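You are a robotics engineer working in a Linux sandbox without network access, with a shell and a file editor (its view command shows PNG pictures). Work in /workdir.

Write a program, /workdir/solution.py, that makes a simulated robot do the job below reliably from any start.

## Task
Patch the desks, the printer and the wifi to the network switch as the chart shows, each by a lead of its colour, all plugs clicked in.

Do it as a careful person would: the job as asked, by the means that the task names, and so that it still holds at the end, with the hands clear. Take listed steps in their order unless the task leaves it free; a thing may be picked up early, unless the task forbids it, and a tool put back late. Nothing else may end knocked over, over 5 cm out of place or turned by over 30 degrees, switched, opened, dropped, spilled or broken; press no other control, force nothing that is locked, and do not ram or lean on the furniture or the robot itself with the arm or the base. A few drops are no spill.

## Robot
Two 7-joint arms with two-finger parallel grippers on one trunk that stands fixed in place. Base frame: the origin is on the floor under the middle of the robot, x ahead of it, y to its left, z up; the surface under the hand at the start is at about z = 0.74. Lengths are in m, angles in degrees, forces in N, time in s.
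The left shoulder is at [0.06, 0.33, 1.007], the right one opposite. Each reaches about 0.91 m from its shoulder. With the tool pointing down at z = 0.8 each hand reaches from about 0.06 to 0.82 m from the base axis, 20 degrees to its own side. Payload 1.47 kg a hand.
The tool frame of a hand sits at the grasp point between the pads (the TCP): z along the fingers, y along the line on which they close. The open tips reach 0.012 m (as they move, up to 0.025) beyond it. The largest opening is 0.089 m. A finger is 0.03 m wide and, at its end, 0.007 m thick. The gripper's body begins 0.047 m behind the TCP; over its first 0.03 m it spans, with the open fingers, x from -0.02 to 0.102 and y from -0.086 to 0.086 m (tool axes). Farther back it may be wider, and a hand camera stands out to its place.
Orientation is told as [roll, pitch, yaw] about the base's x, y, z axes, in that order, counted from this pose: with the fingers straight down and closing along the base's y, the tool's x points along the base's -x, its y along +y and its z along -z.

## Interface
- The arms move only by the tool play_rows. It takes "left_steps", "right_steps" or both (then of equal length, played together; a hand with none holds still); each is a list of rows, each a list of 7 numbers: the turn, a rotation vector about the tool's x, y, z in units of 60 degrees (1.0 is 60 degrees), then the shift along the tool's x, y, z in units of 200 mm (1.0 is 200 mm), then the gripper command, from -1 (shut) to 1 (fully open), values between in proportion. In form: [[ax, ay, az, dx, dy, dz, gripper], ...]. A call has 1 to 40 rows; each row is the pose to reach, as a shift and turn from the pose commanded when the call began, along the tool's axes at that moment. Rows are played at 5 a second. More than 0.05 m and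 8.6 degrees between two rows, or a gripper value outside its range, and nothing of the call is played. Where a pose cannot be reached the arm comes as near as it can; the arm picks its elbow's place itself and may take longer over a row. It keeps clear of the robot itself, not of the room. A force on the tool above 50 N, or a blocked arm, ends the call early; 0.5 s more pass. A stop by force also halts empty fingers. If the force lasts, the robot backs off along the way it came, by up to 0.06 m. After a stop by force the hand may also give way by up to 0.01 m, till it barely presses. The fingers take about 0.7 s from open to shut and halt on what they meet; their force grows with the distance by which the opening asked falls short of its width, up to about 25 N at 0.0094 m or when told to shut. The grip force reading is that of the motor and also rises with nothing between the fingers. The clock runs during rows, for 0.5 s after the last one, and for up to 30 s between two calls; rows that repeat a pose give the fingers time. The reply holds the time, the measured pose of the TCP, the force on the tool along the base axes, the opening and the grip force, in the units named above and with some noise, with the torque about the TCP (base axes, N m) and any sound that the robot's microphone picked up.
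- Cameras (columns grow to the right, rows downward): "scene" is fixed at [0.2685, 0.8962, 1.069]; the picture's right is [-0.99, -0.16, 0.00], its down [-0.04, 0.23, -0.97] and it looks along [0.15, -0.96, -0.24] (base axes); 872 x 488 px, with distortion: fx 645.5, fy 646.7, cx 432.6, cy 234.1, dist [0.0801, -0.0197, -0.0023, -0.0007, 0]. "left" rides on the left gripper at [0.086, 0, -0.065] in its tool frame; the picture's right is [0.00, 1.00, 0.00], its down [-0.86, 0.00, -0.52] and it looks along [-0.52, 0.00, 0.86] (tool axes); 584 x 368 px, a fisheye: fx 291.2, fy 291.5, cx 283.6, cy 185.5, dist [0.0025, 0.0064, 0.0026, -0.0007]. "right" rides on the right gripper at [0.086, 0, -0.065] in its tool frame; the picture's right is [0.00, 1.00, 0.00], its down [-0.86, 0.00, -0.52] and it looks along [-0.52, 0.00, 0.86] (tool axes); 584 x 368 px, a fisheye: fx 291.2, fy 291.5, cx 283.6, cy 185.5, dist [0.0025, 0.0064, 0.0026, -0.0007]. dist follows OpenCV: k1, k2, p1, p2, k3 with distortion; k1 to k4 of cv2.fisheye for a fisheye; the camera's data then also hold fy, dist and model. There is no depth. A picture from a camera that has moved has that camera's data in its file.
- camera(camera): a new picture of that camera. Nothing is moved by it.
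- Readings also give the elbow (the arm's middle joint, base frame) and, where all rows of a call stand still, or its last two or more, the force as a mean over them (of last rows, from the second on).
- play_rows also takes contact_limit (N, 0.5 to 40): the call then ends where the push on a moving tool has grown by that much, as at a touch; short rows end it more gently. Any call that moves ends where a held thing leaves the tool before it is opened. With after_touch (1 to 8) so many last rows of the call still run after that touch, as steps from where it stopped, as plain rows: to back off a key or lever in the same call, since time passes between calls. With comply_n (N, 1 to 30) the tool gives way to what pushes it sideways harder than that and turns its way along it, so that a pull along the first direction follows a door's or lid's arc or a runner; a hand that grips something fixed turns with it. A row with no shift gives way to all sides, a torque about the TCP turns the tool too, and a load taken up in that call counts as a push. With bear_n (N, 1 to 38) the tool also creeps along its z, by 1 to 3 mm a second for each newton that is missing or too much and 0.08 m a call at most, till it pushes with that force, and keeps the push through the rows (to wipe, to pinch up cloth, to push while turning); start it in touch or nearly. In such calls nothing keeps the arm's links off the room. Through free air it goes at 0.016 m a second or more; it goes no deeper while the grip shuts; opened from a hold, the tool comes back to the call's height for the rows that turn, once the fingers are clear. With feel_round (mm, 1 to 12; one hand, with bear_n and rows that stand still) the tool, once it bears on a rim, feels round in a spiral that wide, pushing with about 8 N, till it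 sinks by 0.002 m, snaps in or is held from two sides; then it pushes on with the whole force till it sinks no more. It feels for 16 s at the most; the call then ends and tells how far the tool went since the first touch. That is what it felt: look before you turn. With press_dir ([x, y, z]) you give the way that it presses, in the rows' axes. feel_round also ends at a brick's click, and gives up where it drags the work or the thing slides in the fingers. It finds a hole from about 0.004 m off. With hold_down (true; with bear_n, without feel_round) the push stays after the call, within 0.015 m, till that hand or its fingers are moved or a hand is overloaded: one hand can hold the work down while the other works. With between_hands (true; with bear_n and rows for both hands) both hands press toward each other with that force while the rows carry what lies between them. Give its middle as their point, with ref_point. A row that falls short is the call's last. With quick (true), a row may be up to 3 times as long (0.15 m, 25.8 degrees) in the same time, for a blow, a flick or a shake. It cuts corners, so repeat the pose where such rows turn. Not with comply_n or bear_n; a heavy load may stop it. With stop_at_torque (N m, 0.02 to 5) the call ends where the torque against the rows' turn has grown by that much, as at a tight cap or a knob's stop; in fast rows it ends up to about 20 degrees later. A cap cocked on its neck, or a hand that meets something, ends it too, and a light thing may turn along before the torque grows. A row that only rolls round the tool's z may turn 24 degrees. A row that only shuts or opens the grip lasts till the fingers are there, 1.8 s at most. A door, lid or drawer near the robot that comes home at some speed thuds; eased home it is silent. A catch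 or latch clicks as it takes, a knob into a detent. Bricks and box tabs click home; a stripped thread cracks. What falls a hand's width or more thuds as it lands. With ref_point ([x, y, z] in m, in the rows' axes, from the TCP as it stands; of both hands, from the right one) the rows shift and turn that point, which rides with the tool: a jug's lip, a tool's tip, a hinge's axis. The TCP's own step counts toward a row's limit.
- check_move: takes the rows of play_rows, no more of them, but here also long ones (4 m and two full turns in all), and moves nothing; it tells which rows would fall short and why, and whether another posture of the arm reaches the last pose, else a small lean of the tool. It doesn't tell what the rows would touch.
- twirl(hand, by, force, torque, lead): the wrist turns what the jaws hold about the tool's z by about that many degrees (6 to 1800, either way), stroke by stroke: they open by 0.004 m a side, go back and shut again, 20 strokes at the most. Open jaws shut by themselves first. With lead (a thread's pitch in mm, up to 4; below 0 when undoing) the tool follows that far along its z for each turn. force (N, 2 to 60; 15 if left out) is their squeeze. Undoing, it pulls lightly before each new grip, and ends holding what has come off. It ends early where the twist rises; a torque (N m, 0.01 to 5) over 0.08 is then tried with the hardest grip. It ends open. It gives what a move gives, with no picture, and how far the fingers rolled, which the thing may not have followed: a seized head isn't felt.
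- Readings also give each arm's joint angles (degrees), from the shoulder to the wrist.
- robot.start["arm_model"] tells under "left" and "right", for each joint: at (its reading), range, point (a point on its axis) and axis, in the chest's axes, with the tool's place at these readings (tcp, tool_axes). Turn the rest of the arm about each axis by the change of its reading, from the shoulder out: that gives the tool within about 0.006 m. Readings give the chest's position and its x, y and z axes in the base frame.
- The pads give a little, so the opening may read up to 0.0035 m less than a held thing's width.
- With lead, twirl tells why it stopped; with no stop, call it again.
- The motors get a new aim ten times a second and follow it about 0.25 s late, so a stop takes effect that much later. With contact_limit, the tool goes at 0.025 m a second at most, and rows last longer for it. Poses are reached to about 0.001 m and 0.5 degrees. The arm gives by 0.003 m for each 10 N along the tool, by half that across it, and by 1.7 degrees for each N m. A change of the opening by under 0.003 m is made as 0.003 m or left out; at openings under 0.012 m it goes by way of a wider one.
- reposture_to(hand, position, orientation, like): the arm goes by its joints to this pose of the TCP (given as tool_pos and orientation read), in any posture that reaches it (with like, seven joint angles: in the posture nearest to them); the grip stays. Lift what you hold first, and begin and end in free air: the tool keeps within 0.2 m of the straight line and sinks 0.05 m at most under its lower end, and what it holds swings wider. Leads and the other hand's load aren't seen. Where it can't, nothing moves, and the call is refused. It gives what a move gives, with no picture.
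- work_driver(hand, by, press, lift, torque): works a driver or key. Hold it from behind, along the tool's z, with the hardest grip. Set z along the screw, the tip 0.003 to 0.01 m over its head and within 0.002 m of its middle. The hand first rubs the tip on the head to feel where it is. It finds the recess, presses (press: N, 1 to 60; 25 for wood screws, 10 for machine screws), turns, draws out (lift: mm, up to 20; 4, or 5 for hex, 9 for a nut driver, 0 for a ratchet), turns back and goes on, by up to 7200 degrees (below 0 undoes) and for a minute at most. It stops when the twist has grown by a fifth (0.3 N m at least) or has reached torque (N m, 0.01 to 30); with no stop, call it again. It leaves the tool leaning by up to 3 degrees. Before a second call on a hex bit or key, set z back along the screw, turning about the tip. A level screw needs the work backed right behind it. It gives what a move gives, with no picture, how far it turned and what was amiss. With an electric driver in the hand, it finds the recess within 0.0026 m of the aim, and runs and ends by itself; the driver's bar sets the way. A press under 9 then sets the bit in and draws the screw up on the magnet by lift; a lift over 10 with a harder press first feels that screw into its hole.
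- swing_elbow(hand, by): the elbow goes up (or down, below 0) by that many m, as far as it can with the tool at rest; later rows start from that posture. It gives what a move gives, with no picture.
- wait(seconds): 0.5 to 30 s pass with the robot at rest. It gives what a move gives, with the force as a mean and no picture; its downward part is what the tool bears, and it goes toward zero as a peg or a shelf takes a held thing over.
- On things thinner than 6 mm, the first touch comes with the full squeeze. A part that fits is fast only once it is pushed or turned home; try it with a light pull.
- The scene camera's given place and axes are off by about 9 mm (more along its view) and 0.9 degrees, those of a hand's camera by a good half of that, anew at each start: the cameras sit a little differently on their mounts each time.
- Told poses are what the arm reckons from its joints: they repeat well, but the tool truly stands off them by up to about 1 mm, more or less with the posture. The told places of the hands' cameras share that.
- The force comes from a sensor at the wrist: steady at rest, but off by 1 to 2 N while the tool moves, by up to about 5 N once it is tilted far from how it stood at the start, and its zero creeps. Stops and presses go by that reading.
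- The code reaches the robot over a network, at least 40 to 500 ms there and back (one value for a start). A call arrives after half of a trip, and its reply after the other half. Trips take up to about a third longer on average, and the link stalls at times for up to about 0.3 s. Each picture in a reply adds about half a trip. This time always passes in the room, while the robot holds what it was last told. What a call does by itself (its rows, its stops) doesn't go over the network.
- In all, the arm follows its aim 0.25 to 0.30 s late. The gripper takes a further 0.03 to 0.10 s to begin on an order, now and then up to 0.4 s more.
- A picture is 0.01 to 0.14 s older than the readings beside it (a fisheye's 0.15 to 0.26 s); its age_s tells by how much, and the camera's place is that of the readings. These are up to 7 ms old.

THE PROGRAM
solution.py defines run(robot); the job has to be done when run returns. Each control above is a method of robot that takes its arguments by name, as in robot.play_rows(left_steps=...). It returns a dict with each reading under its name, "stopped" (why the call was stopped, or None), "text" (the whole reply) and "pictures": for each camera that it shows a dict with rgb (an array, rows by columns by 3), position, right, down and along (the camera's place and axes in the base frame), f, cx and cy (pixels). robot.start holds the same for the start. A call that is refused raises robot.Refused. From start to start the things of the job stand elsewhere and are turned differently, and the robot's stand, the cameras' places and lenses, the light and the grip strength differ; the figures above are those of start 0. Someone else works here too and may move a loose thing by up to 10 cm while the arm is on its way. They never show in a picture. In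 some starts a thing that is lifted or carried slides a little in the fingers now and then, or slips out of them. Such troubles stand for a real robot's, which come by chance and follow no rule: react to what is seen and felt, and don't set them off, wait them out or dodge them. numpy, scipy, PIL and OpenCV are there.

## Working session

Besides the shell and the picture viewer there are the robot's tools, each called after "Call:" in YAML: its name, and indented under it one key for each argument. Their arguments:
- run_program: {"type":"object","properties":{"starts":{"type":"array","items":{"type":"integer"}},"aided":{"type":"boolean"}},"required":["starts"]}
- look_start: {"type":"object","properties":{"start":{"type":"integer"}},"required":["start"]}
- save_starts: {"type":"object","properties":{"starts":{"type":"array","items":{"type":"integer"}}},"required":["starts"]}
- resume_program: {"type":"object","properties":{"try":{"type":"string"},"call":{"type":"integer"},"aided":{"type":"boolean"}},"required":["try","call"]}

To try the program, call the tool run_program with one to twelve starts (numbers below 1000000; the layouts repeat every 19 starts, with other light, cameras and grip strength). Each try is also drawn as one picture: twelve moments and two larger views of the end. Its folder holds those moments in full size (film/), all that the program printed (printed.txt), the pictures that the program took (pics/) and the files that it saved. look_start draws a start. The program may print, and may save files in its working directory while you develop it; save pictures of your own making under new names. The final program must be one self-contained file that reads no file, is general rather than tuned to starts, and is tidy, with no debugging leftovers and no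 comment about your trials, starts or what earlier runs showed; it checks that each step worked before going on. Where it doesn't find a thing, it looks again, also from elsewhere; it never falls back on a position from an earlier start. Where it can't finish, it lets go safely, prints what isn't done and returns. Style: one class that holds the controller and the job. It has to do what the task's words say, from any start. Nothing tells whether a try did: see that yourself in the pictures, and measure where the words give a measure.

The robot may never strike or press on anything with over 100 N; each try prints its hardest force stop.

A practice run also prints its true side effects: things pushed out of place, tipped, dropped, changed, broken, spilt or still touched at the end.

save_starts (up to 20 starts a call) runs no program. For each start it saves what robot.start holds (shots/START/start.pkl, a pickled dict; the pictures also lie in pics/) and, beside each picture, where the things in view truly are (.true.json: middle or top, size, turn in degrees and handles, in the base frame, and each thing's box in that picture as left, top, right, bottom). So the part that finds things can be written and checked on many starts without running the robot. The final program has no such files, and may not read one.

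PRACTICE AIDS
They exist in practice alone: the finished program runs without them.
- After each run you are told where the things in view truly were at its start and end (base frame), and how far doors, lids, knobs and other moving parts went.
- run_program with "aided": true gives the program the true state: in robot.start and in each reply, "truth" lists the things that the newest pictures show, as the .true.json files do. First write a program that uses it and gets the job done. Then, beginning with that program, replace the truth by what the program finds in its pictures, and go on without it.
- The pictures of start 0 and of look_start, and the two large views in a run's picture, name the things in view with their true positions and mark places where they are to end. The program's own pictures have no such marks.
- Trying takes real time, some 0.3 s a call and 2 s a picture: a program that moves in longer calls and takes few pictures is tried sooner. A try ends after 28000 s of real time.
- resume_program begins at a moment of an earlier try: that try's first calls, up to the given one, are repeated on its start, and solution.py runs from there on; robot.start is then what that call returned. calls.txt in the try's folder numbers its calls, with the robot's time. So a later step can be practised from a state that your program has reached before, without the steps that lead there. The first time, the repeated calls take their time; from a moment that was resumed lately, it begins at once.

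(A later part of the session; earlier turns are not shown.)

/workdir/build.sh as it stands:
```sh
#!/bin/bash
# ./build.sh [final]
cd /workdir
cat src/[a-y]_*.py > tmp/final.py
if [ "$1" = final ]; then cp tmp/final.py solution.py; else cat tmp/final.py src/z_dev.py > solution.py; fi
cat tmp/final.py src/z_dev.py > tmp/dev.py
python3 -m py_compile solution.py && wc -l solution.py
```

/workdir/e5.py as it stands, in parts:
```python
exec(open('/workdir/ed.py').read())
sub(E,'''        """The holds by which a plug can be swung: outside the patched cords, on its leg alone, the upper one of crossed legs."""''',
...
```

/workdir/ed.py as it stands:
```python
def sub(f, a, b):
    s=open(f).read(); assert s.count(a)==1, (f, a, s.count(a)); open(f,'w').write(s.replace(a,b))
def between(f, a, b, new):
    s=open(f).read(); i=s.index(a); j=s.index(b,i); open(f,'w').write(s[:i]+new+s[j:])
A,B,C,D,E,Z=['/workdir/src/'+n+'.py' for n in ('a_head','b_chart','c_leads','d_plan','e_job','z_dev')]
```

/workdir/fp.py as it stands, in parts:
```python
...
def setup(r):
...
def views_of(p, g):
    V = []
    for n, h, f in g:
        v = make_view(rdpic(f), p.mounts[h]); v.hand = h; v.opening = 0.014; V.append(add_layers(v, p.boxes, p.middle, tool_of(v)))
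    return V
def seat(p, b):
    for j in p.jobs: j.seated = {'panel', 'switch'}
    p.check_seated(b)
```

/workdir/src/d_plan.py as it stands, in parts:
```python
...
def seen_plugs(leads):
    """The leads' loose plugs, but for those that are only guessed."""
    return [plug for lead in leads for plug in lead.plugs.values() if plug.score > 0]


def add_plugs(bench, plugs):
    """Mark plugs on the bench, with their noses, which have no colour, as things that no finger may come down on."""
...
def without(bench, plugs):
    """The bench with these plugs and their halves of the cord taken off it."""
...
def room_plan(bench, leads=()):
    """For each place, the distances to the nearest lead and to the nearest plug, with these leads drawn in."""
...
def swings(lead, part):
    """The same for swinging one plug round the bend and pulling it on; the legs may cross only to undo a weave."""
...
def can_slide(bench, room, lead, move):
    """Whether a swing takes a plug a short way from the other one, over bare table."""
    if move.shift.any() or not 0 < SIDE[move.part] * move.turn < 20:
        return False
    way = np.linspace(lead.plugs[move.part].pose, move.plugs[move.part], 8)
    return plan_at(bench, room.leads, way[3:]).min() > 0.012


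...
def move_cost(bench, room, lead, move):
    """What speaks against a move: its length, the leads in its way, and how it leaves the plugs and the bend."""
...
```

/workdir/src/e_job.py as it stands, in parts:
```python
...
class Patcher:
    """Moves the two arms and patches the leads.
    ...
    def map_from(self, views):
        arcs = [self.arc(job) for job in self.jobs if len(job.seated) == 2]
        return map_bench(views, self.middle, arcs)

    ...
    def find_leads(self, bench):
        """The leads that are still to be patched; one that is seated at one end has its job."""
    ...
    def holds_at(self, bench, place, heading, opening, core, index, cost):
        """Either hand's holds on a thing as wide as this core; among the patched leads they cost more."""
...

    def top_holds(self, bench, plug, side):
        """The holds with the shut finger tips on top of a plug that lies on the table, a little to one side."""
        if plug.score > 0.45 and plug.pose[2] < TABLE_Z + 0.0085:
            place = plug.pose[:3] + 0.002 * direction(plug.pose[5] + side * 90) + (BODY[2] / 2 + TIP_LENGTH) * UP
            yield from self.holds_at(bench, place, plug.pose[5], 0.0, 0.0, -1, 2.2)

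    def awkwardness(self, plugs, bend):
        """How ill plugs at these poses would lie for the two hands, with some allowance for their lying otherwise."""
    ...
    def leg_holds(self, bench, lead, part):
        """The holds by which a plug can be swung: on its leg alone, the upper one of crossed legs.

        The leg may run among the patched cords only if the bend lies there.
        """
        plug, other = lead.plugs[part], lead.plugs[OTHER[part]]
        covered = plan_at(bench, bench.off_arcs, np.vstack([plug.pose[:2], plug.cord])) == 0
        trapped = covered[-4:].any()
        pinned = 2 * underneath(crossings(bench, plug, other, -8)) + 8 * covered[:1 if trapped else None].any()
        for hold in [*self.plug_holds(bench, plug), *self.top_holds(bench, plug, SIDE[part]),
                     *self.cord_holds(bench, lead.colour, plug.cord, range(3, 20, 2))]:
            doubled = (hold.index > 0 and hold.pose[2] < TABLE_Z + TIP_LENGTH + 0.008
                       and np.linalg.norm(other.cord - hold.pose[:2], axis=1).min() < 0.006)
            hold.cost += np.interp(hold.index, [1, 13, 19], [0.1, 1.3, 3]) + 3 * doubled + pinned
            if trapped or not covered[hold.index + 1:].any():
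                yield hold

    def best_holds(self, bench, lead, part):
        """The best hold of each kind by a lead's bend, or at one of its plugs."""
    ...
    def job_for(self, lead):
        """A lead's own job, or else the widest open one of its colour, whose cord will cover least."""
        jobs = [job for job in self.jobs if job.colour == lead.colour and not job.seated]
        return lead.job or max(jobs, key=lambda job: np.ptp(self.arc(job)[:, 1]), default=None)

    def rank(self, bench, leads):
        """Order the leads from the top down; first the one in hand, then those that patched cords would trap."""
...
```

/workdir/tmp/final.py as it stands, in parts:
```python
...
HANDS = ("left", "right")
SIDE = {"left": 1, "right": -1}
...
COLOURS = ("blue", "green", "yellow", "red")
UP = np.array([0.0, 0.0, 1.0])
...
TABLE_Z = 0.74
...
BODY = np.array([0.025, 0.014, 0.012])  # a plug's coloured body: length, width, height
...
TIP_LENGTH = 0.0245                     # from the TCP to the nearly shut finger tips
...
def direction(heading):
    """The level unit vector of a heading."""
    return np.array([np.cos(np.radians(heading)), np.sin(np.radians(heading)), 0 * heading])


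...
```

```bash
cd /workdir && sed -n 480,845p src/e_job.py; cat t53.py; cat fp.py
```

```text
            met = [crossings(bench, lead, other) if other is not lead else [] for other in leads]
            weaves = [weave(crossed) if self.patience > 0 else 0 for crossed in met]
            lead.crossed, lead.woven = [pair for pair in zip(leads, met) if pair[1]], sum(weaves)
            depths = [underneath(essential(crossed)) + 0.3 * underneath(crossed) for crossed in met]
            under[k] = np.where(weaves, 0, depths)
        beneath = np.clip(2 * (under - under.T) - 0.5, 0, 1)
        urgencies = np.zeros(len(leads))
        for k, lead in enumerate(leads):
            exposed = min(plan_at(bench, off_zone, plug.pose) for plug in lead.plugs.values()) < 0.02
            trapped = plan_at(bench, off_zone, lead.bend) < 0.02
            span = np.ptp(self.arc(self.job_for(lead))[:, 1])
            urgencies[k] = max(6 * trapped, exposed * (1.75 + 5 * span), 3 * (lead.bend[0] < bench.edge - 0.04))
        for k, lead in enumerate(leads):
            lead.pickup = self.plan_pickup(bench, lead)
            in_hand = self.in_hand is not None and np.linalg.norm(lead.cord - self.in_hand, axis=1).min() < 0.025
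            lead.cost = ((lead.pickup.cost if lead.pickup else 0) - 50 * bool(lead.job) - 4 * in_hand
                         + 10 * beneath[k].sum() + 6 * bool(lead.woven)
                         - urgencies[k] - (beneath[:, k] * urgencies).max()
                         + 0.7 * sum(np.linalg.norm(lead.cord - place, axis=1).min() < 0.012 for place in self.tried))
        return sorted(leads, key=lambda lead: lead.cost)

    # ------------------------------------------------------------ handling

    def approach(self, hand, pose, opening):
        """Bring a hand over a pose while the other one, if empty, keeps aside."""
        self.opening[hand] = opening
        poses = {other: parking(other) for other in HANDS if not self.holding(other)}
        above = at_height(pose, max(pose[2] + 0.07, TABLE_Z + 0.105))
        if not (self.travel({**poses, hand: at_height(pose, TRAVEL_Z)}, hold=0) and self.go(hand, above, hold=2)):
            return False
        miss = self.pose[hand] - above
        return np.linalg.norm(miss[:3]) < 0.006 and np.linalg.norm(miss[3:]) < 3

    def take(self, hand, pose):
        """Come down round a thing and shut the fingers; give the width held, or zero if stopped too high."""
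        self.lower(hand, pose)
        if self.pose[hand][2] > pose[2] + 0.004:
            return 0.0
        self.grip(hand, 0.0)
        return self.width(hand)

    def let_go(self, hand, opening):
        self.grip(hand, opening)
        self.rise(hand)

    def put_down(self, hand):
        """Lower what a hand holds where it is, and let go."""
        if self.holding(hand):
            self.lower(hand, at_height(self.pose[hand], TABLE_Z + TIP_LENGTH + 0.002))
        self.in_hand = self.pose[hand][:2]
        self.grip(hand, self.width(hand) + 0.01)
        self.carry({hand: [self.pose[hand] + 0.018 * HIGHER]})
        self.let_go(hand, 0.055)

    def tip_over(self, hand):
        """Roll a held plug that lies on its side, now one way and now the other, and let it drop onto its face."""
        start = self.pose[hand]
        for roll in np.array([1, -1, 0.8, -0.8]) * (65 if len(self.tried) % 2 else -65):
            route = [rolled(at_height(start, TABLE_Z + 0.03 + GRIP_HEIGHT), part * roll) for part in (0, 0.5, 1)]
            if all(self.can_stand(hand, pose) for pose in route):
                self.carry({hand: route})
                self.grip(hand, 0.03)
                self.carry({hand: [self.pose[hand] + 0.05 * HIGHER, at_height(start, CARRY_Z)]})
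                break

    def take_plug(self, hand, pose):
        """Grip a plug, deeper if it is aslant and from either side if it is on edge; give the width held."""
        width = self.take(hand, pose)
        if 0.0151 < width < 0.019:
            self.grip(hand, width + 0.005)
            width = self.take(hand, at_height(pose, max(pose[2] - 0.003, TABLE_Z + TIP_LENGTH + 0.002)))
        upright = pose + 0.0015 * HIGHER
        for slanted in (rolled(upright, 22), rolled(upright, -22)):
            if 0.011 < width < FLAT_WIDTH and self.can_stand(hand, slanted):
                for opening, stop in ((0.021, slanted), (0.0, upright)):
                    self.grip(hand, opening)
                    self.go(hand, stop, step=0.008, hold=0, contact_limit=10)
                width = self.width(hand)
        return width

    def pick(self, bench, grasp):
        """Check from above that a plug is still there, and grip it; note its place in the hand."""
        hand, plug = grasp.hand, grasp.plug
        if not self.approach(hand, grasp.pose, grasp.opening):
            return False
        view = self.look_at_leads(hand)
        found = fit_plug([view, *bench.views], plug.colour, plug.pose, 0.6, 5).pose
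        if plug_scores([view], plug.colour, found[None])[0] < 0.3:
            return False
        if found[2] < TABLE_Z + 0.0075:
            found[2], found[4] = TABLE_Z + BODY[2] / 2, 0.0
        place = found[:3] - grasp.back * direction(found[5]) + GRIP_HEIGHT * UP
        pose = np.array([*place, *grasp.pose[3:5], grasp.pose[5] + wrap(found[5] - plug.pose[5])])
        self.go(hand, at_height(pose, self.pose[hand][2] - 0.015), hold=0)
        width = self.take_plug(hand, pose)
        if not FLAT_WIDTH < width < 0.0165:
            if 0.011 < width <= FLAT_WIDTH:
                self.tip_over(hand)
            self.tried.append(pose[:2])
            self.let_go(hand, grasp.opening)
            return False
        offset = (found[:3] - self.measured(hand)[:3]) @ plug_axes(np.array([0, 0, 0, 0, -grasp.pitch, found[5]]))
        grasp.ahead, grasp.below, grasp.rests = offset[0], -offset[2], [at_height(pose, SWING_Z)]
        return True

    def find_partner(self, grasp, others):
        """Map the second plug of a lead anew: the first may have dragged it along, but not up to another lead's."""
        colour, place = grasp.plug.colour, grasp.plug.pose[:2]
        bench = self.look_round(grasp.hand, grasp.pose)
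        gaps = [np.linalg.norm(other.pose[:2] - place) for other in others if other.colour == colour]
        radius = min(0.11, 0.6 * min(gaps, default=np.inf))
        plugs = [plug for plug in find_plugs(bench, colour, 3, self.seated_poses(colour))
                 if np.linalg.norm(plug.pose[:2] - place) < radius]
        add_plugs(bench, others)
        return bench, min(plugs, key=lambda plug: np.linalg.norm(plug.pose[:2] - place), default=None)

    def pick_up(self, bench, plan, job, others):
        """Take each loose plug of a lead in its hand; give the grasps that were made."""
        first, second = plan.grasps[0], plan.grasps[-1]
        if not self.pick(bench, first):
            return []
        if first is second:
            return [first]
        first.rests = np.linspace(leaning(plan.swing[2], first, 0), plan.swing[1], 5)
        route = plan.swing
        for _ in range(2):
            swung = self.can_stand(first.hand, route[0]) and self.carry({first.hand: route})
            if not (swung and self.holding(first.hand)):
                break
            near, plug = self.find_partner(second, others)
            grasp = plug and self.plan_grasp(near, second.hand, plug, job, daring=3)
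            if grasp and self.pick(near, grasp):
                first.rests = [self.pose[first.hand]]
                return [first, grasp]
            self.go(second.hand, at_height(self.pose[second.hand], TRAVEL_Z))
            if plug:
                route = [leaning(plan.swing[2] + 0.4 * (plan.swing[2] - plan.swing[1]), first, 2 * LEAN)]
            else:       # it has come along; legs that are twisted together unwind as they hang
                self.travel({second.hand: parking(second.hand)})
                inward = max(bench.edge + 0.1 - plan.swing[0][0], 0) * AHEAD
                route = [at_height(plan.swing[0], PARKING_Z) + inward, plan.swing[2] + inward]
                first.rests += inward
        return [first]

    def aiming(self, grasp, job, aim):
        """The tool pose that gives the held plug an aim at its port."""
        kind = BOX_OF[grasp.hand]
        heading = self.boxes[kind][3]
        nose = self.port(job, kind) + plug_axes(np.array([0, 0, 0, 0, 0, heading])) @ aim[:3]
        axes = plug_axes(np.array([0, 0, 0, aim[3], aim[4] - grasp.pitch, heading]))
        pitch = np.radians(grasp.pitch)
        place = nose - axes @ [grasp.ahead + NOSE_TIP * np.cos(pitch), 0, -grasp.below - NOSE_TIP * np.sin(pitch)]
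        sign = -1 if grasp.flip else 1
        return np.array([*place, sign * aim[3], sign * (aim[4] - grasp.pitch), heading + grasp.flip])

    def push(self, grasp, job, aim):
        """Push the held plug into its port, rocking it if it binds; give its depth, infinite at the click."""
        hand = grasp.hand
        start = self.aiming(grasp, job, aim - 0.004 * INWARD)
        self.go(hand, start, step=0.005)
        rest, give = self.force(hand), np.zeros(5)
        depth, reached, rock, rocks = 0.008, 0.006, 0, [2.5, -2.5, 5, -5, 0, 0, 0]
        while rocks:
            pose = self.aiming(grasp, job, aim + give + [depth, 0, 0, 0, rock] - (depth - reached) * SAG)
            moved = self.go(hand, pose, step=0.004, hold=0, pressing=True)
            if "snap" in self.sounds:
                return np.inf
            load, reached = self.force(hand) - rest, self.measured(hand)[0] - start[0] - 0.004
            if not moved or reached > SEATED_DEPTH + 0.005 or (-load[0] > 10 and reached < 0.0055):
                break
            if -load[0] > 14:
                rock = rocks.pop(0)
            limit = 18 if reached < CATCH_DEPTH else 24 if len(rocks) > 3 else 34
            depth += min(0.003, (limit + load[0]) / 2000)
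            give[1:3] += load[1:] * 0.0002
        self.go(hand, self.measured(hand), start, step=0.004, hold=0)
        return reached

    def push_home(self, grasp, job):
        """Try aims around the one that took the held plug deepest, until it clicks."""
        best, deepest, tried = np.array([0, 0, 0.0005, 0, 0]), -np.inf, []
        for _ in SEARCH:
            aim = next(aim for aim in best + SEARCH if not any(np.allclose(aim, other) for other in tried))
            if not self.gripper_clear(self.aiming(grasp, job, aim + (SEATED_DEPTH - 0.002) * INWARD), 0.0):
                depth = 0.0
            elif (depth := self.push(grasp, job, aim)) > SEATED_DEPTH + 0.005 or self.width(grasp.hand) < 0.011:
                return depth == np.inf
            if depth > deepest + 0.0007:
                best, deepest = aim, depth
            tried.append(aim)
        return False

    def present(self, grasps, job):
        """Lift the held lead, away from the table's edge and over the others, and bring its plugs to their ports."""
        poses = {grasp.hand: self.aiming(grasp, job, np.zeros(5)) for grasp in grasps}
        for height in (SWING_Z + 0.015, TRAVEL_Z, HANGING_Z)[:len(grasps) + 1]:
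            lack = self.middle[0] - TABLE_DEPTH + 0.13 - min(self.pose[hand][0] for hand in poses)
            inward = {hand: self.pose[hand] + (height == TRAVEL_Z) * max(lack, 0) * AHEAD for hand in poses}
            if not (all(map(self.holding, poses)) and self.hoist(inward, height)):
                return False
        hanging = {hand: at_height(pose - 0.16 * AHEAD, HANGING_Z) for hand, pose in poses.items()}
        if len(grasps) == 2 and not self.travel(hanging, step=0.025):
            return False
        return self.carry({hand: [at_height(pose - 0.024 * AHEAD, CARRY_Z)] for hand, pose in poses.items()})

    def insert(self, grasp, job):
        """Look how a plug lies in the hand, seat it, and let go of it."""
        hand = grasp.hand
        if not grasp.flip:
            self.go(hand, self.pose[hand], hold=0)
            plug_in_hand(self.look(hand), self.measured(hand), grasp)
        ready = self.aiming(grasp, job, -0.009 * INWARD)
        if not (self.gripper_clear(ready) and self.carry({hand: [at_height(ready, ready[2] + 0.02)]})):
            return False
        self.lower(hand, ready)
        if self.pose[hand][2] > ready[2] + 0.004 or not self.push_home(grasp, job):
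            self.carry({hand: [at_height(ready - 0.005 * AHEAD, CARRY_Z)]})
            return False
        job.seated.add(BOX_OF[hand])
        self.go(hand, self.measured(hand), hold=0, pressing=True)
        self.let_go(hand, 0.021)
        return True

    def front_rests(self, grasp, job):
        """Poses over the front of the table to which a held plug can go with its lead's other end seated."""
        hand, side = grasp.hand, SIDE[grasp.hand]
        poses = [np.array([self.middle[0] - 0.255, self.port(job, BOX_OF[OTHER[hand]])[1] + side * aside, SWING_Z,
                           0, 0, side * 60 + grasp.flip]) for aside in np.linspace(0.12, 0.26, 8)]
        return [pose for pose in poses if reaches(hand, pose)] or poses[-1:]

    def lay_aside(self, bench, grasps):
        """Take the empty hands away and lay each plug that is still held on the roomiest of its resting places."""
        for hand in HANDS:
            if not self.holding(hand):
                self.let_go(hand, 0.021)
                self.go(hand, at_height(self.pose[hand], max(self.pose[hand][2], TRAVEL_Z)), hold=0)
                self.travel({hand: parking(hand)})
        room = room_plan(bench)
        rests = {grasp.hand: roomiest_rest(bench, room, grasp) for grasp in grasps if self.holding(grasp.hand)}
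        if rests:
            height = HANGING_Z if len(rests) == 2 else max(self.pose[hand][2] for hand in rests)
            if self.hoist({hand: self.pose[hand] for hand in rests}, height):
                self.hoist(rests, height)
            self.carry({hand: [rest] for hand, rest in rests.items()})
        for hand in rests:
            self.put_down(hand)

    def patch_lead(self, bench, lead, others):
        """Take a lead up by its plugs and seat them; if that fails, lay it down and give false."""
        job = self.job_for(lead)
        grasps = self.pick_up(bench, lead.pickup, job, seen_plugs(others))
        if len(grasps) == len(lead.plugs) and self.present(grasps, job):
            for grasp in grasps:
                kept = all(self.holding(hand) or BOX_OF[hand] in job.seated for hand in lead.plugs)
                if not (kept and self.insert(grasp, job)):
                    break
        if len(job.seated) == 2:
            self.in_hand = None
            self.moves.clear()
            return True
        self.tried += [grasp.pose[:2] for grasp in lead.pickup.grasps]
        for grasp in grasps if job.seated else ():
            grasp.rests = self.front_rests(grasp, job)
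        self.lay_aside(without(bench, lead.plugs.values()), grasps)
        return False

    def slide(self, hand, pose, route):
        """Bear lightly on a plug with the shut finger tips, and slide it along the table under a route."""
        self.lower(hand, pose)
        height = self.pose[hand][2]
        arrived = (height < pose[2] + 0.005 and self.go(hand, self.pose[hand], hold=4, bear_n=3)
                   and self.go(hand, *(at_height(stop, self.pose[hand][2]) for stop in route), step=0.005, bear_n=3))
        self.go(hand, at_height(self.pose[hand], height + 0.006), hold=0)
        self.let_go(hand, LOOK_OPENING)
        return arrived

    def drag(self, plan):
        """Take a lead along a route and lay it down; false if it was missed or is caught."""
        hand, pose = plan.hold.hand, plan.hold.pose
        self.tried.append(pose[:2])
        self.moves.append((plan.colour, plan.move.part))
        self.patience -= plan.move.undone > 0
        if not self.approach(hand, pose, plan.hold.opening):
            return False
        if not plan.hold.core:
            return self.slide(hand, pose, plan.route)
        if not 0.001 < plan.hold.core - self.take(hand, pose) < 0.006:
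            self.tried += [pose[:2]] * 3
            self.let_go(hand, plan.hold.opening)
            return False
        arrived = self.carry({hand: plan.route})
        if not arrived and self.holding(hand):
            self.tried += [pose[:2] + along * direction(pose[5])[:2] for along in np.linspace(-0.025, 0.025, 6)]
        self.put_down(hand)
        return arrived

    def unplug(self, bench, job):
        """Take out the one seated plug of a lead whose other plug cannot be got at."""
        hand = next(hand for hand in HANDS if BOX_OF[hand] in job.seated)
        pose = self.seated_pose(job, BOX_OF[hand]) + [-0.0085, 0, GRIP_HEIGHT, 0, 0, 0]
        if self.approach(hand, pose, 0.021) and self.take(hand, pose) > 0.011:
            self.go(hand, pose - 0.035 * AHEAD, step=0.004)
            if self.holding(hand):
                job.seated.clear()
        grasp = SimpleNamespace(hand=hand, flip=0)
        grasp.rests = self.front_rests(grasp, job)
        if job.seated:
            self.grip(hand, 0.021)
        self.lay_aside(bench, [grasp])
        return not job.seated

    # ------------------------------------------------------------ the job

    def next_action(self, bench):
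        """The action that patches a lead or makes one ready for that; none if there is no need or no way."""
        self.check_seated(bench)
        leads = [lead for lead in self.find_leads(bench) if self.job_for(lead)]
        add_plugs(bench, seen_plugs(leads))
        options = []
        for lead in self.rank(bench, leads):
            if options and lead.cost > min(options)[0] and not lead.woven:
                continue
            others = [other for other in leads if other is not lead]
            if lead.pickup:
                options.append((lead.cost, len(options), functools.partial(self.patch_lead, bench, lead, others)))
            elif lead.job:
                options.append((lead.cost, len(options), functools.partial(self.unplug, bench, lead.job)))
            if (lead.woven or not lead.pickup) and not lead.job and (plan := self.plan_move(bench, lead, others)):
                options.append((lead.cost + plan.cost, len(options), functools.partial(self.drag, plan)))
        return min(options)[2] if options else None

    def attempt(self, action):
        """Carry out an action and tell whether it worked; if the robot refuses a move, lay down what is held."""
        try:
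            return action()
        except self.robot.Refused:
            for hand in filter(self.holding, HANDS):
                self.put_down(hand)
            return False

    def patch(self):
        """Work through the chart, surveying the bench before each move and after the last."""
        failures = idle = 0
        for _ in range(8 * len(self.jobs)):
            action = self.next_action(self.survey(failures))
            failures = 0 if action and self.attempt(action) else failures + 1
            idle = 0 if action else idle + 1
            if idle > 5 or (idle and all(len(job.seated) == 2 for job in self.jobs)):
                break

    def run(self):
        if not self.find_boxes():
            print("Not done: the panel and the switch were not found.")
        elif not self.find_jobs():
            print("Not done: the chart could not be read.")
        else:
            self.patch()
        self.park()
        for job in self.jobs:
            if len(job.seated) < 2:
                print(f"Not done: the {COLOURS[job.colour]} lead from panel port {job.ports['panel'] + 1} "
                      f"to switch port {job.ports['switch'] + 1}.")


def run(robot):
    Patcher(robot).run()
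exec(open('/workdir/fp.py').read())
r = sys.argv[1]; p, S = setup(r)
class R: pass
Patcher.drag = lambda s, plan: (s.tried.extend([plan.hold.pose[:2]] * 4), s.moves.append((plan.colour, plan.move.part)))
Patcher.patch_lead = lambda *a: None
Dev.flush = lambda s: None
ims = []
for k in map(int, sys.argv[4:]):
    print('###', k, S[k][0][0])
    V = views_of(p, S[k]); b = p.map_from(V); seat(p, b); b = p.bench = p.map_from(V); p.marks = []; p.plugs = []
    p.advance(b); im = draw(b, p.plugs, p.marks, title=f'{r} {k}')
    ims.append(cv2.resize(im, None, fx=float(sys.argv[3]), fy=float(sys.argv[3]), interpolation=cv2.INTER_AREA))
tile(ims, int(sys.argv[2]))
exec(open('/workdir/rp.py').read())
CAM = np.array([[0, 1, 0], [-0.856, 0, -0.517], [-0.517, 0, 0.856]]).T
def allpics(r):
    fs = [f for f in glob.glob(f'{rdir(r)}/pics/*.png') if not os.path.basename(f).startswith('000')]
    return sorted([(int(os.path.basename(f).split('_')[0]), os.path.basename(f).split('_')[1][:-4], f) for f in fs])
def tool_of(v):
    A = v.told_axes @ CAM.T
    return np.array([*(v.told_centre - A @ CAMERA_IN_TOOL), *Rotation.from_matrix(A @ np.diag([-1., 1, -1])).as_euler('xyz', degrees=True)])
def setup(r):
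    P = allpics(r); it = iter(P)
    p = Dev.__new__(Dev); p.tried = []; p.moves = []; p.in_hand = None; p.opening = dict.fromkeys(HANDS, 0.014); p.plugs = []; p.marks = []
    p.mounts = {h: np.zeros(6) for h in HANDS}; p.labels = {}; p.jobs = []; p.middle = None
    def look(hand):
        n, h, f = next(it); assert h == hand
        v = make_view(rdpic(f), p.mounts[h]); v.hand = h; v.opening = 0.014; return v
    p.look = look; p.move = p.travel = lambda *a, **k: True
    Patcher.find_boxes(p); Patcher.find_jobs(p); del p.look, p.move, p.travel
    S = []; k = 11
    while k + 10 <= len(P):
        g = P[k:k + 10]
        if all(g[i][1] == 'left' and g[i + 1][1] == 'right' and g[i + 1][0] == g[i][0] + 1 for i in range(0, 10, 2)): S.append(g); k += 10
        else: k += 1
    return p, S
def views_of(p, g):
    V = []
    for n, h, f in g:
        v = make_view(rdpic(f), p.mounts[h]); v.hand = h; v.opening = 0.014; V.append(add_layers(v, p.boxes, p.middle, tool_of(v)))
    return V
def seat(p, b):
    for j in p.jobs: j.seated = {'panel', 'switch'}
    p.check_seated(b)
```

```bash
cd /workdir && cat > t55.py <<'EOF'
exec(open('/workdir/fp.py').read())
r = sys.argv[1]; p, S = setup(r); p.patience = 6
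for k in map(int, sys.argv[2:]):
    print('###', k, S[k][0][0])
    V = views_of(p, S[k]); b = p.map_from(V); seat(p, b); b = p.bench = p.map_from(V); p.marks = []; p.plugs = []
    leads = [l for l in p.find_leads(b) if p.job_for(l)]
    add_plugs(b, seen_plugs(leads))
    for lead in p.rank(b, leads):
        if COLOURS[lead.colour] != 'red': continue
        others = [o for o in leads if o is not lead]
        room = room_plan(without(b, lead.plugs.values()), others)
        print('bend', lead.bend, 'edge', b.edge)
        for h in HANDS:
            pl = lead.plugs[h]; print(h, np.round(pl.pose, 4), pl.score)
            for hold in Patcher.best_holds(p, b, lead, h):
                print('   ', hold.hand, hold.core, hold.index, np.round(hold.pose, 3), round(hold.cost, 2))
            for m in swings(lead, h):
                if not m.shift.any() and abs(m.turn) < 25:
                    print('     move', m.turn, can_slide(b, room, lead, m), round(move_cost(b, room, lead, m) + m.cost, 2), round(p.awkwardness(m.plugs, lead.bend), 2))
EOF
time python3 t55.py 033_183 12 23; python3 t53.py 033_183 3 0.6 12 23 29 | grep -E "###|under|lead |PATCH|DRAG|Error"
```

```text
### 12 728
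  under y0.34/b:7u64,15u21,62u31,72u57
  lead blue cost=-3.24 pickup=None job=False sure=True l:[0.5436 0.3713 0.7460 0.0 1.6 39.2]/0.77 r:[0.5686 0.3406 0.7464 0.0 3.8 36.1]/0.77
  lead red cost=-3.00 pickup=None job=False sure=True l:[0.3563 -0.0423 0.7461 0.0 2.6 28.6]/0.71 r:[0.3472 -0.0624 0.7461 0.0 -2.4 23.0]/0.66
  lead yellow cost=6.76 pickup=None job=False sure=True l:[0.5194 0.2793 0.7470 0.0 6.4 -23.0]/0.58 r:[0.5039 0.2423 0.7463 0.0 -2.8 -23.5]/0.69
bend [ 0.1518 -0.1236] edge 0.1989996080941373
left [ 0.3563 -0.0423  0.7461  0.      2.5987 28.566 ] 0.7133953823751468
    left 0.016 -1 [  0.37   -0.035   0.77    0.      0.    208.566] 12.18
    right 0.016 -1 [   0.37    -0.035    0.77     0.       0.    -151.434] 12.14
    left 0.016 -1 [ 0.37  -0.035  0.77   0.     0.    28.566] 11.88
    right 0.016 -1 [ 0.37  -0.035  0.77   0.     0.    28.566] 11.84
    left 0.008 17 [  0.242  -0.089   0.764   0.      0.    201.067] 5.13
    right 0.008 17 [   0.242   -0.089    0.764    0.       0.    -158.933] 5.04
    left 0.008 17 [ 0.242 -0.089  0.764  0.     0.    21.067] 4.83
    right 0.008 17 [ 0.242 -0.089  0.764  0.     0.    21.067] 4.74
    left 0.0 -1 [  0.355  -0.04    0.777   0.      0.    208.566] 15.33
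    right 0.0 -1 [   0.355   -0.04     0.777    0.       0.    -151.434] 15.29
    left 0.0 -1 [ 0.355 -0.04   0.777  0.     0.    28.566] 15.03
    right 0.0 -1 [ 0.355 -0.04   0.777  0.     0.    28.566] 14.99
     move 9.0 True 1.63 0.8
     move 12.0 True 2.15 0.8
     move 15.0 True 2.51 0.8
     move 18.0 True 2.01 0.8
     move 21.0 False 1.13 0.8
     move 24.0 False 0.95 0.8
right [ 0.3472 -0.0624  0.7461  0.     -2.3795 22.962 ] 0.6626486221439077
    left 0.016 -1 [  0.332  -0.069   0.77    0.      0.    202.962] 9.78
    right 0.016 -1 [   0.332   -0.069    0.77     0.       0.    -157.038] 9.71
    left 0.016 -1 [ 0.332 -0.069  0.77   0.     0.    22.962] 9.48
    right 0.016 -1 [ 0.332 -0.069  0.77   0.     0.    22.962] 9.41
    left 0.008 15 [  0.245  -0.108   0.764   0.      0.    199.962] 5.53
    right 0.008 15 [   0.245   -0.108    0.764    0.       0.    -160.038] 5.42
    left 0.008 15 [ 0.245 -0.108  0.764  0.     0.    19.962] 5.23
    left 0.0 -1 [  0.348  -0.064   0.777   0.      0.    202.962] 14.51
    right 0.008 15 [ 0.245 -0.108  0.764  0.     0.    19.962] 5.12
    right 0.0 -1 [   0.348   -0.064    0.777    0.       0.    -157.038] 14.44
    left 0.0 -1 [ 0.348 -0.064  0.777  0.     0.    22.962] 14.21
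    right 0.0 -1 [ 0.348 -0.064  0.777  0.     0.    22.962] 14.14
     move -9.0 True 0.98 0.0
     move -12.0 True 0.88 0.0
     move -15.0 True 0.84 0.0
     move -18.0 True 0.89 0.0
     move -21.0 False 0.94 0.0
     move -24.0 False 0.99 0.0
### 23 1263
  under
  lead red cost=-3.00 pickup=None job=False sure=True l:[0.3560 -0.0422 0.7463 0.0 3.1 29.5]/0.71 r:[0.3474 -0.0620 0.7458 0.0 -0.4 23.2]/0.68
bend [ 0.1505 -0.129 ] edge 0.1989996080941373
left [ 0.356  -0.0422  0.7463  0.      3.1141 29.4879] 0.7072603929685807
    left 0.016 -1 [  0.37   -0.034   0.77    0.      0.    209.488] 19.33
    right 0.016 -1 [   0.37    -0.034    0.77     0.       0.    -150.512] 19.3
    left 0.016 -1 [ 0.37  -0.034  0.77   0.     0.    29.488] 19.03
    right 0.016 -1 [ 0.37  -0.034  0.77   0.     0.    29.488] 19.0
    left 0.008 17 [  0.242  -0.089   0.764   0.      0.    197.488] 5.16
    right 0.008 17 [   0.242   -0.089    0.764    0.       0.    -162.512] 5.07
    left 0.008 17 [ 0.242 -0.089  0.764  0.     0.    17.488] 4.86
    right 0.008 17 [ 0.242 -0.089  0.764  0.     0.    17.488] 4.77
    left 0.0 -1 [  0.355  -0.04    0.777   0.      0.    209.488] 14.67
    right 0.0 -1 [   0.355   -0.04     0.777    0.       0.    -150.512] 14.63
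    left 0.0 -1 [ 0.355 -0.04   0.777  0.     0.    29.488] 14.37
    right 0.0 -1 [ 0.355 -0.04   0.777  0.     0.    29.488] 14.33
     move 9.0 True 2.0 0.8
     move 12.0 True 2.47 0.8
     move 15.0 True 2.61 0.8
     move 18.0 True 2.09 0.8
     move 21.0 False 1.44 0.8
     move 24.0 False 1.23 0.8
right [ 0.3474 -0.062   0.7458  0.     -0.3666 23.1817] 0.6814294995849841
    left 0.016 -1 [  0.333  -0.068   0.769   0.      0.    203.182] 9.89
    right 0.016 -1 [   0.333   -0.068    0.769    0.       0.    -156.818] 9.82
    left 0.016 -1 [ 0.333 -0.068  0.769  0.     0.    23.182] 9.59
    right 0.016 -1 [ 0.333 -0.068  0.769  0.     0.    23.182] 9.52
    left 0.0 -1 [  0.348  -0.064   0.776   0.      0.    203.182] 15.37
    right 0.0 -1 [   0.348   -0.064    0.776    0.       0.    -156.818] 15.31
    left 0.0 -1 [ 0.348 -0.064  0.776  0.     0.    23.182] 15.07
    right 0.0 -1 [ 0.348 -0.064  0.776  0.     0.    23.182] 15.01
    right 0.008 15 [   0.245   -0.107    0.764    0.       0.    -159.818] 5.86
    right 0.008 15 [ 0.245 -0.107  0.764  0.     0.    20.182] 5.56
    left 0.008 15 [  0.245  -0.107   0.764   0.      0.    200.182] 5.97
    left 0.008 15 [ 0.245 -0.107  0.764  0.     0.    20.182] 5.67
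     move -9.0 True 2.39 0.0
     move -12.0 True 2.2 0.0
     move -15.0 True 2.14 0.0
     move -18.0 True 2.19 0.0
     move -21.0 False 2.24 0.0
     move -24.0 False 2.3 0.0
### 12 728
  under y0.34/b:7u64,15u21,62u31,72u57
  lead blue cost=-3.24 pickup=None job=False sure=True l:[0.5436 0.3713 0.7460 0.0 1.6 39.2]/0.77 r:[0.5686 0.3406 0.7464 0.0 3.8 36.1]/0.77
  lead red cost=-3.00 pickup=None job=False sure=True l:[0.3563 -0.0423 0.7461 0.0 2.6 28.6]/0.71 r:[0.3472 -0.0624 0.7461 0.0 -2.4 23.0]/0.66
  lead yellow cost=6.76 pickup=None job=False sure=True l:[0.5194 0.2793 0.7470 0.0 6.4 -23.0]/0.58 r:[0.5039 0.2423 0.7463 0.0 -2.8 -23.5]/0.69
  DRAG swingr red {hold={hand=right pose=[0.2449 -0.1084 0.7636 0.0 0.0 20.0] opening=0.0140 core=0.0080 index=15 cost=5.1241} route=([0.2449 -0.1084 0.8136 0.0 0.0 20.0], [0.2461 -0.1207 0.8136 0.0 0.0 12.5], [0.2457 -0.1330 0.8136 0.0 0.0 5.0]) cost=5.9618} PRED ([0.3564 -0.1150 0.7461 0.0 -2.4 8.0], [0.3563 -0.0423 0.7461 0.0 2.6 28.6])
### 23 1263
  under
  lead red cost=-0.20 pickup=None job=False sure=True l:[0.3560 -0.0422 0.7463 0.0 3.1 29.5]/0.71 r:[0.3474 -0.0620 0.7458 0.0 -0.4 23.2]/0.68
  DRAG draw red {hold={hand=right pose=[0.2190 -0.0960 0.7635 0.0 0.0 16.0] opening=0.0140 core=0.0080 index=-14 cost=2.0802} route=([0.2190 -0.0960 0.7835 0.0 0.0 16.0], [0.2004 -0.1032 0.7835 0.0 0.0 16.0], [0.1817 -0.1103 0.7835 0.0 0.0 16.0]) cost=6.0921} PRED ([0.3191 -0.0575 0.7463 0.0 3.1 29.2], [0.3097 -0.0751 0.7458 0.0 -0.4 23.5])
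### 29 1414
  under
  lead red cost=-0.20 pickup=None job=False sure=True l:[0.3359 -0.0530 0.7458 0.0 -0.2 19.3]/0.71 r:[0.3248 -0.0706 0.7458 0.0 -0.2 12.0]/0.69
  DRAG swingl red {hold={hand=right pose=[0.2272 -0.0772 0.7638 0.0 0.0 7.3] opening=0.0140 core=0.0080 index=15 cost=5.6251} route=([0.2272 -0.0772 0.8138 0.0 0.0 7.3], [0.2215 -0.0508 0.8138 0.0 0.0 20.8], [0.2097 -0.0266 0.8138 0.0 0.0 34.3]) cost=6.7996} PRED ([0.2955 0.0443 0.7458 0.0 -0.2 46.3], [0.3248 -0.0706 0.7458 0.0 -0.2 12.0])
real	0m15.554s
user	0m15.453s
sys	0m0.303s
```

```bash
cd /workdir && cat > tmp/e.py <<'EOF'
exec(open('/workdir/ed.py').read())
sub(E, '''    def top_holds(self, bench, plug, side):
        """The holds with the shut finger tips on top of a plug that lies on the table, a little to one side."""
        if plug.score > 0.45 and plug.pose[2] < TABLE_Z + 0.0085:
            place = plug.pose[:3] + 0.002 * direction(plug.pose[5] + side * 90) + (BODY[2] / 2 + TIP_LENGTH) * UP
            yield from self.holds_at(bench, place, plug.pose[5], 0.0, 0.0, -1, 2.2)
''', '''    def top_holds(self, bench, lead, part):
        """The holds with the shut finger tips on top of a plug that lies on the table, a little off the other plug."""
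        pose = lead.plugs[part].pose
        if lead.plugs[part].score > 0.45 and pose[2] < TABLE_Z + 0.0085:
            place = pose[:3] + 0.002 * direction(pose[5] + SIDE[part] * 90) + (BODY[2] / 2 + TIP_LENGTH) * UP
            yield from self.holds_at(without(bench, lead.plugs.values()), place, pose[5], 0.0, 0.0, -1, 2.2)
''')
sub(E, "*self.top_holds(bench, plug, SIDE[part])", "*self.top_holds(bench, lead, part)")
EOF
python3 tmp/e.py && ./build.sh && python3 t53.py 033_183 3 0.6 12 23 29 | grep -E "###|under|lead |PATCH|DRAG|Error"; cat src/z_dev.py | sed -n 60,134p; cat mkres.py; cat resume.txt; cat limit.txt
```

```text
2018 solution.py
### 12 728
  under y0.34/b:7u64,15u21,62u31,72u57
  lead blue cost=-3.24 pickup=None job=False sure=True l:[0.5436 0.3713 0.7460 0.0 1.6 39.2]/0.77 r:[0.5686 0.3406 0.7464 0.0 3.8 36.1]/0.77
  lead red cost=-3.00 pickup=None job=False sure=True l:[0.3563 -0.0423 0.7461 0.0 2.6 28.6]/0.71 r:[0.3472 -0.0624 0.7461 0.0 -2.4 23.0]/0.66
  lead yellow cost=6.76 pickup=None job=False sure=True l:[0.5194 0.2793 0.7470 0.0 6.4 -23.0]/0.58 r:[0.5039 0.2423 0.7463 0.0 -2.8 -23.5]/0.69
  DRAG SLIDEr red {hold={hand=right pose=[0.3479 -0.0642 0.7766 0.0 0.0 23.0] opening=0.0000 core=0.0000 index=-1 cost=2.2679} route=([0.3479 -0.0642 0.8266 0.0 0.0 23.0], [0.3540 -0.0903 0.8266 0.0 0.0 15.5], [0.3566 -0.1170 0.8266 0.0 0.0 8.0]) cost=3.1056} PRED ([0.3564 -0.1150 0.7461 0.0 -2.4 8.0], [0.3563 -0.0423 0.7461 0.0 2.6 28.6])
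### 23 1263
  under
  lead red cost=-0.20 pickup=None job=False sure=True l:[0.3560 -0.0422 0.7463 0.0 3.1 29.5]/0.71 r:[0.3474 -0.0620 0.7458 0.0 -0.4 23.2]/0.68
  DRAG SLIDEl red {hold={hand=right pose=[0.3551 -0.0404 0.7768 0.0 0.0 29.5] opening=0.0000 core=0.0000 index=-1 cost=2.2936} route=([0.3551 -0.0404 0.8268 0.0 0.0 29.5], [0.3475 -0.0247 0.8268 0.0 0.0 34.0], [0.3387 -0.0095 0.8268 0.0 0.0 38.5]) cost=5.0957} PRED ([0.3399 -0.0111 0.7463 0.0 3.1 38.5], [0.3474 -0.0620 0.7458 0.0 -0.4 23.2])
### 29 1414
  under
  lead red cost=2.60 pickup=None job=False sure=True l:[0.3359 -0.0530 0.7458 0.0 -0.2 19.3]/0.71 r:[0.3248 -0.0706 0.7458 0.0 -0.2 12.0]/0.69
  DRAG SLIDEl red {hold={hand=right pose=[0.3352 -0.0511 0.7763 0.0 0.0 19.3] opening=0.0000 core=0.0000 index=-1 cost=2.2744} route=([0.3352 -0.0511 0.8263 0.0 0.0 19.3], [0.3316 -0.0338 0.8263 0.0 0.0 23.8], [0.3267 -0.0169 0.8263 0.0 0.0 28.3]) cost=6.0636} PRED ([0.3276 -0.0186 0.7458 0.0 -0.2 28.3], [0.3248 -0.0706 0.7458 0.0 -0.2 12.0])
        r = super().carry(routes)
        if s.stage is not None:
            s.stage += 1
            if s.kind == s.stage - 1 < 3: s.drop(s.victim); return False
        return r
    patience = 6; step = -1; shots = []; plugs = []; marks = []; bench = None
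    def look(s, hand):
        v = super().look(hand)
        s.shots.append(dict(n=s.robot.n, hand=hand, tool=s.measured(hand), opening=v.opening, png=cv2.imencode('.png', np.uint8(v.rgb))[1], pic={k: x for k, x in s.robot.pic.items() if k != 'rgb'}))
        return v
    def survey(s, attempt):
        s.flush(); s.step += 1; s.shots = []; s.plugs = []; s.marks = []; s.bench = None
        s.state = pickle.dumps(dict(call=s.robot.n, boxes=s.boxes, mounts=s.mounts, middle=s.middle, jobs=s.jobs, patience=s.patience, tried=s.tried, moves=s.moves, in_hand=s.in_hand, pose=s.pose, opening=s.opening))
        print(f"== step {s.step} call {s.robot.n} t={s.reply['clock']} real={time.time()-s.robot.t0:.0f} cpu={time.process_time():.0f} seated={sum(len(j.seated) for j in s.jobs)}")
        import ctypes, gc; gc.collect(); trim = ctypes.CDLL('libc.so.6').malloc_trim; trim(0)
        s.bench = super().survey(attempt); s.flush(); trim(0)
        if s.step >= s.cap: raise KeyError('limit')
        print('  seated fill', [round(float(filled_at(s.bench, s.seated_pose(j, k)[:3] + lattice([-0.008, -0.004, 0.0], [-0.003, 0.003], [-0.002, 0.002])).mean()), 2) for j in s.jobs for k in j.seated])
        return s.bench
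    def flush(s):
        if s.bench is not None:
            pickle.dump(dict(state=pickle.loads(s.state), shots=s.shots), open(f'step{s.step:02d}.pkl', 'wb'))
            cv2.imwrite(f'map{s.step:02d}.png', draw(s.bench, s.plugs, s.marks, title=f"{os.path.basename(os.getcwd())} step {s.step}"))
    def rank(s, bench, leads):
        r = super().rank(bench, leads); print('  under', *[f"{COLOURS[a.colour][0]}{a.bend[1]:.2f}/{COLOURS[b.colour][0]}:" + ','.join(f"{i}{'u' if u else 'o'}{j}" for i, j, u in c) + ' WOVEN' * bool(weave(c)) for a in leads for b, c in a.crossed if a.bend[1] > b.bend[1]]); s.plugs = [p for l in leads for p in l.plugs.values()]
        for l in r: print(f"  lead {COLOURS[l.colour]} cost={l.cost:.2f} pickup={l.pickup and round(l.pickup.cost, 2)} job={bool(l.job)} sure={l.sure}", *[f"{h[0]}:{short(p.pose)}/{getattr(p, 'score', 0):.2f}" for h, p in l.plugs.items()])
        return r
    def patch_lead(s, bench, lead, leads):
        job = s.job_for(lead); print('  PATCH', COLOURS[lead.colour], job.ports, short(lead.pickup))
        s.marks += [[lead.pickup.grasps[0].pose, *lead.pickup.swing]] + [[p.pose, s.port(job, BOX_OF[h])] for h, p in lead.plugs.items()]; s.flush()
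        return super().patch_lead(bench, lead, leads)
    def drag(s, plan):
        print('  DRAG', 'draw' if plan.move.part == 'bend' else ('SLIDE' if not plan.hold.core else 'unweave' if plan.move.undone > 0 else 'swing') + plan.move.part[0], COLOURS[int(plan_at(s.bench, s.bench.plans, plan.hold.pose).argmax())], short(SimpleNamespace(hold=plan.hold, route=plan.route, cost=plan.cost)), 'PRED', short(list(plan.move.plugs.values()))); s.marks += [plan.route] + [[q[:2] + 0.027 * direction(q[5])[:2], q[:2] - 0.03 * direction(q[5])[:2]] for q in plan.move.plugs.values()]; s.flush(); return super().drag(plan)
    def look_round(s, hand, pose):
        b = super().look_round(hand, pose); cv2.imwrite(f'mini{s.step:02d}.png', draw(b, title='mini')); return b
    def insert(s, grasp, job):
        if grasp.flip: s.inhand(grasp, 'pre')
        r = super().insert(grasp, job)
        if s.kind == 3 and grasp.hand != s.victim: s.drop(s.victim)
        print(f'  inhand a{grasp.ahead*1000:.1f} b{grasp.below*1000:.1f} p{grasp.pitch:.1f}'); s.flush(); return r
    def push(s, grasp, job, aim):
        print('  > push', short(aim)); r = super().push(grasp, job, aim); print('  < push', short(r)); return r
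    def inhand(s, grasp, tag):
        s.go(grasp.hand, s.pose[grasp.hand], hold=0); v = s.look(grasp.hand); s.shots[-1].update(tag=tag, grasp={k: x for k, x in vars(grasp).items() if k != 'plug'}, colour=grasp.plug.colour, truth=s.robot.truth); s.flush()
def _log(name, args=False):
    f = getattr(Dev, name)
    def g(s, *a, **k):
        if args: print(f'  > {name}', *map(short, a), short(a[1].plug) if name == 'pick' else '')
        r = f(s, *a, **k); print(f'  < {name}', short(r)); return r
    setattr(Dev, name, g)
for _n in ('pick', 'take', 'put_down', 'unplug', 'lay_aside', 'tip_over'): _log(_n, True)
for _n in ('find_boxes', 'find_jobs', 'find_partner', 'present', 'push_home', 'insert'): _log(_n)
def _na(s, b):
    a = Patcher.next_action(s, b); print('  < advance', bool(a)); return a
Dev.next_action = _na
Dev.advance = lambda s, b: (a := s.next_action(b)) and a()
_pp = pair_plugs
def pair_plugs(bench, plugs, complete):
    j = list(_pp(bench, plugs, complete))
    if plugs and not complete: print('  pairs', COLOURS[plugs[0].colour], complete, len(j), [round(float(getattr(p, 'score', 9)), 2) for p in plugs])
    return j
def run(robot):
    real = sys.stdout; sys.stdout = open('out.txt', 'w', buffering=1); p = Dev(Spy(robot))
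    try:
        if robot.start['clock'] > 1:
            for f in glob.glob(open('/workdir/resume.txt').read().split()[0] + '/step*.pkl'):
                st = pickle.load(open(f, 'rb'))['state']
                if f"call {st['call']} t=" in open(os.path.dirname(f) + '/out.txt').read() and abs(float(open(os.path.dirname(f) + '/out.txt').read().split(f"call {st['call']} t=")[1].split()[0]) - robot.start['clock']) < 15:
                    vars(p).update(st); print('RESUMED', f)
            p.cap = int(open('/workdir/resume.txt').read().split()[1]); p.patch(); p.park()
        else: p.run()
    except Exception: traceback.print_exc(file=sys.stdout)
    p.flush()
    m = f"END steps={p.step} seated={sum(len(j.seated) for j in p.jobs)} t={p.reply['clock']} real={time.time()-p.robot.t0:.0f} cpu={time.process_time():.0f}"
    print(m); print(m, file=real); sys.stdout = real
# mkres.py run survey cap : prepare resume.txt for a run of the final build
exec(open('/workdir/fp.py').read())
r, k = sys.argv[1], int(sys.argv[2]); p, S = setup(r)
seat(p, p.map_from(views_of(p, S[k])))
calls = [l.split() for l in open(rdir(r) + '/calls.txt')]
cams = [c for c in calls if c[3] == 'camera']
first = int(cams[[q[0] for q in allpics(r)].index(S[k][0][0])][0])
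n = first - 2; t = calls[n - 1][1]
d = f'/workdir/tmp/res_{r}_{k}'; os.makedirs(d, exist_ok=True)
pickle.dump(dict(state=dict(call=n, boxes=p.boxes, mounts=p.mounts, middle=p.middle, jobs=p.jobs)), open(d + '/step00.pkl', 'wb'))
open(d + '/out.txt', 'w').write(f'call {n} t={t} x\n'); open('/workdir/resume.txt', 'w').write(f'{d} {sys.argv[3]}')
print('call', n, t, [sorted(j.seated) for j in p.jobs])
/workdir/tmp/res_033_183_12 326
```

View /workdir/tmp/a.png

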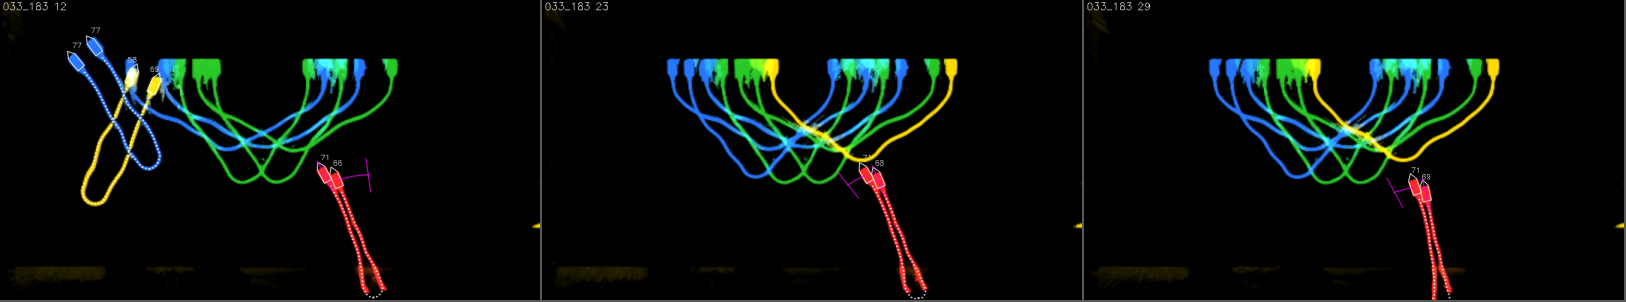

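Call:
resume_program:
  try: "033_start183"
  call: 671

```text
start 183: the program ran to its end; ended at 1353 s after 146 calls; force stops 0; side effects: none; picture: runs/034_start183/film.png
truly, at the start (base frame, m): blue patch lead middle [0.334, 0.085, 0.743]; blue plug middle [0.457, 0.114, 0.746], turned -85.0 degrees; blue plug middle [0.46, 0.075, 0.746], turned -86.0 degrees; blue patch lead middle [0.366, -0.17, 0.744]; blue plug middle [0.49, -0.145, 0.746], turned -84.0 degrees; blue plug middle [0.493, -0.183, 0.746], turned -89.0 degrees; blue patch lead middle [0.454, 0.291, 0.746]; blue plug middle [0.546, 0.374, 0.746], turned -50.0 degrees; blue plug middle [0.571, 0.343, 0.746], turned -50.0 degrees; green patch lead middle [0.346, -0.072, 0.746]; green plug middle [0.466, -0.044, 0.75], turned 108.0 degrees; green plug middle [0.471, -0.073, 0.746], turned 88.0 degrees; green patch lead middle [0.337, 0.173, 0.743]; green plug middle [0.463, 0.194, 0.746], turned -89.0 degrees; green plug middle [0.463, 0.154, 0.746], turned -90.0 degrees; green patch lead middle [0.362, -0.231, 0.743]
truly, at the end (base frame, m): blue patch lead middle [0.45, 0.119, 0.764]; blue plug middle [0.538, 0.282, 0.78], turned -88.0 degrees; blue plug middle [0.538, -0.042, 0.78], turned -91.0 degrees; blue patch lead middle [0.449, 0.062, 0.76]; blue plug middle [0.538, 0.227, 0.78], turned -88.0 degrees; blue plug middle [0.538, -0.098, 0.78], turned -92.0 degrees; blue patch lead middle [0.454, 0.291, 0.746]; blue plug middle [0.546, 0.374, 0.746], turned -50.0 degrees; blue plug middle [0.571, 0.343, 0.746], turned -50.0 degrees; green patch lead middle [0.424, 0.093, 0.763]; green plug middle [0.538, 0.199, 0.78], turned -89.0 degrees; green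 plug middle [0.537, -0.014, 0.78], turned -91.0 degrees; green patch lead middle [0.449, 0.008, 0.762]; green plug middle [0.538, 0.171, 0.78], turned -88.0 degrees; green plug middle [0.538, -0.154, 0.78], turned -92.0 degrees; green patch lead middle [0.425, 0.036, 0.762]
END steps=3 seated=12 t=1352.7 real=383 cpu=27
```

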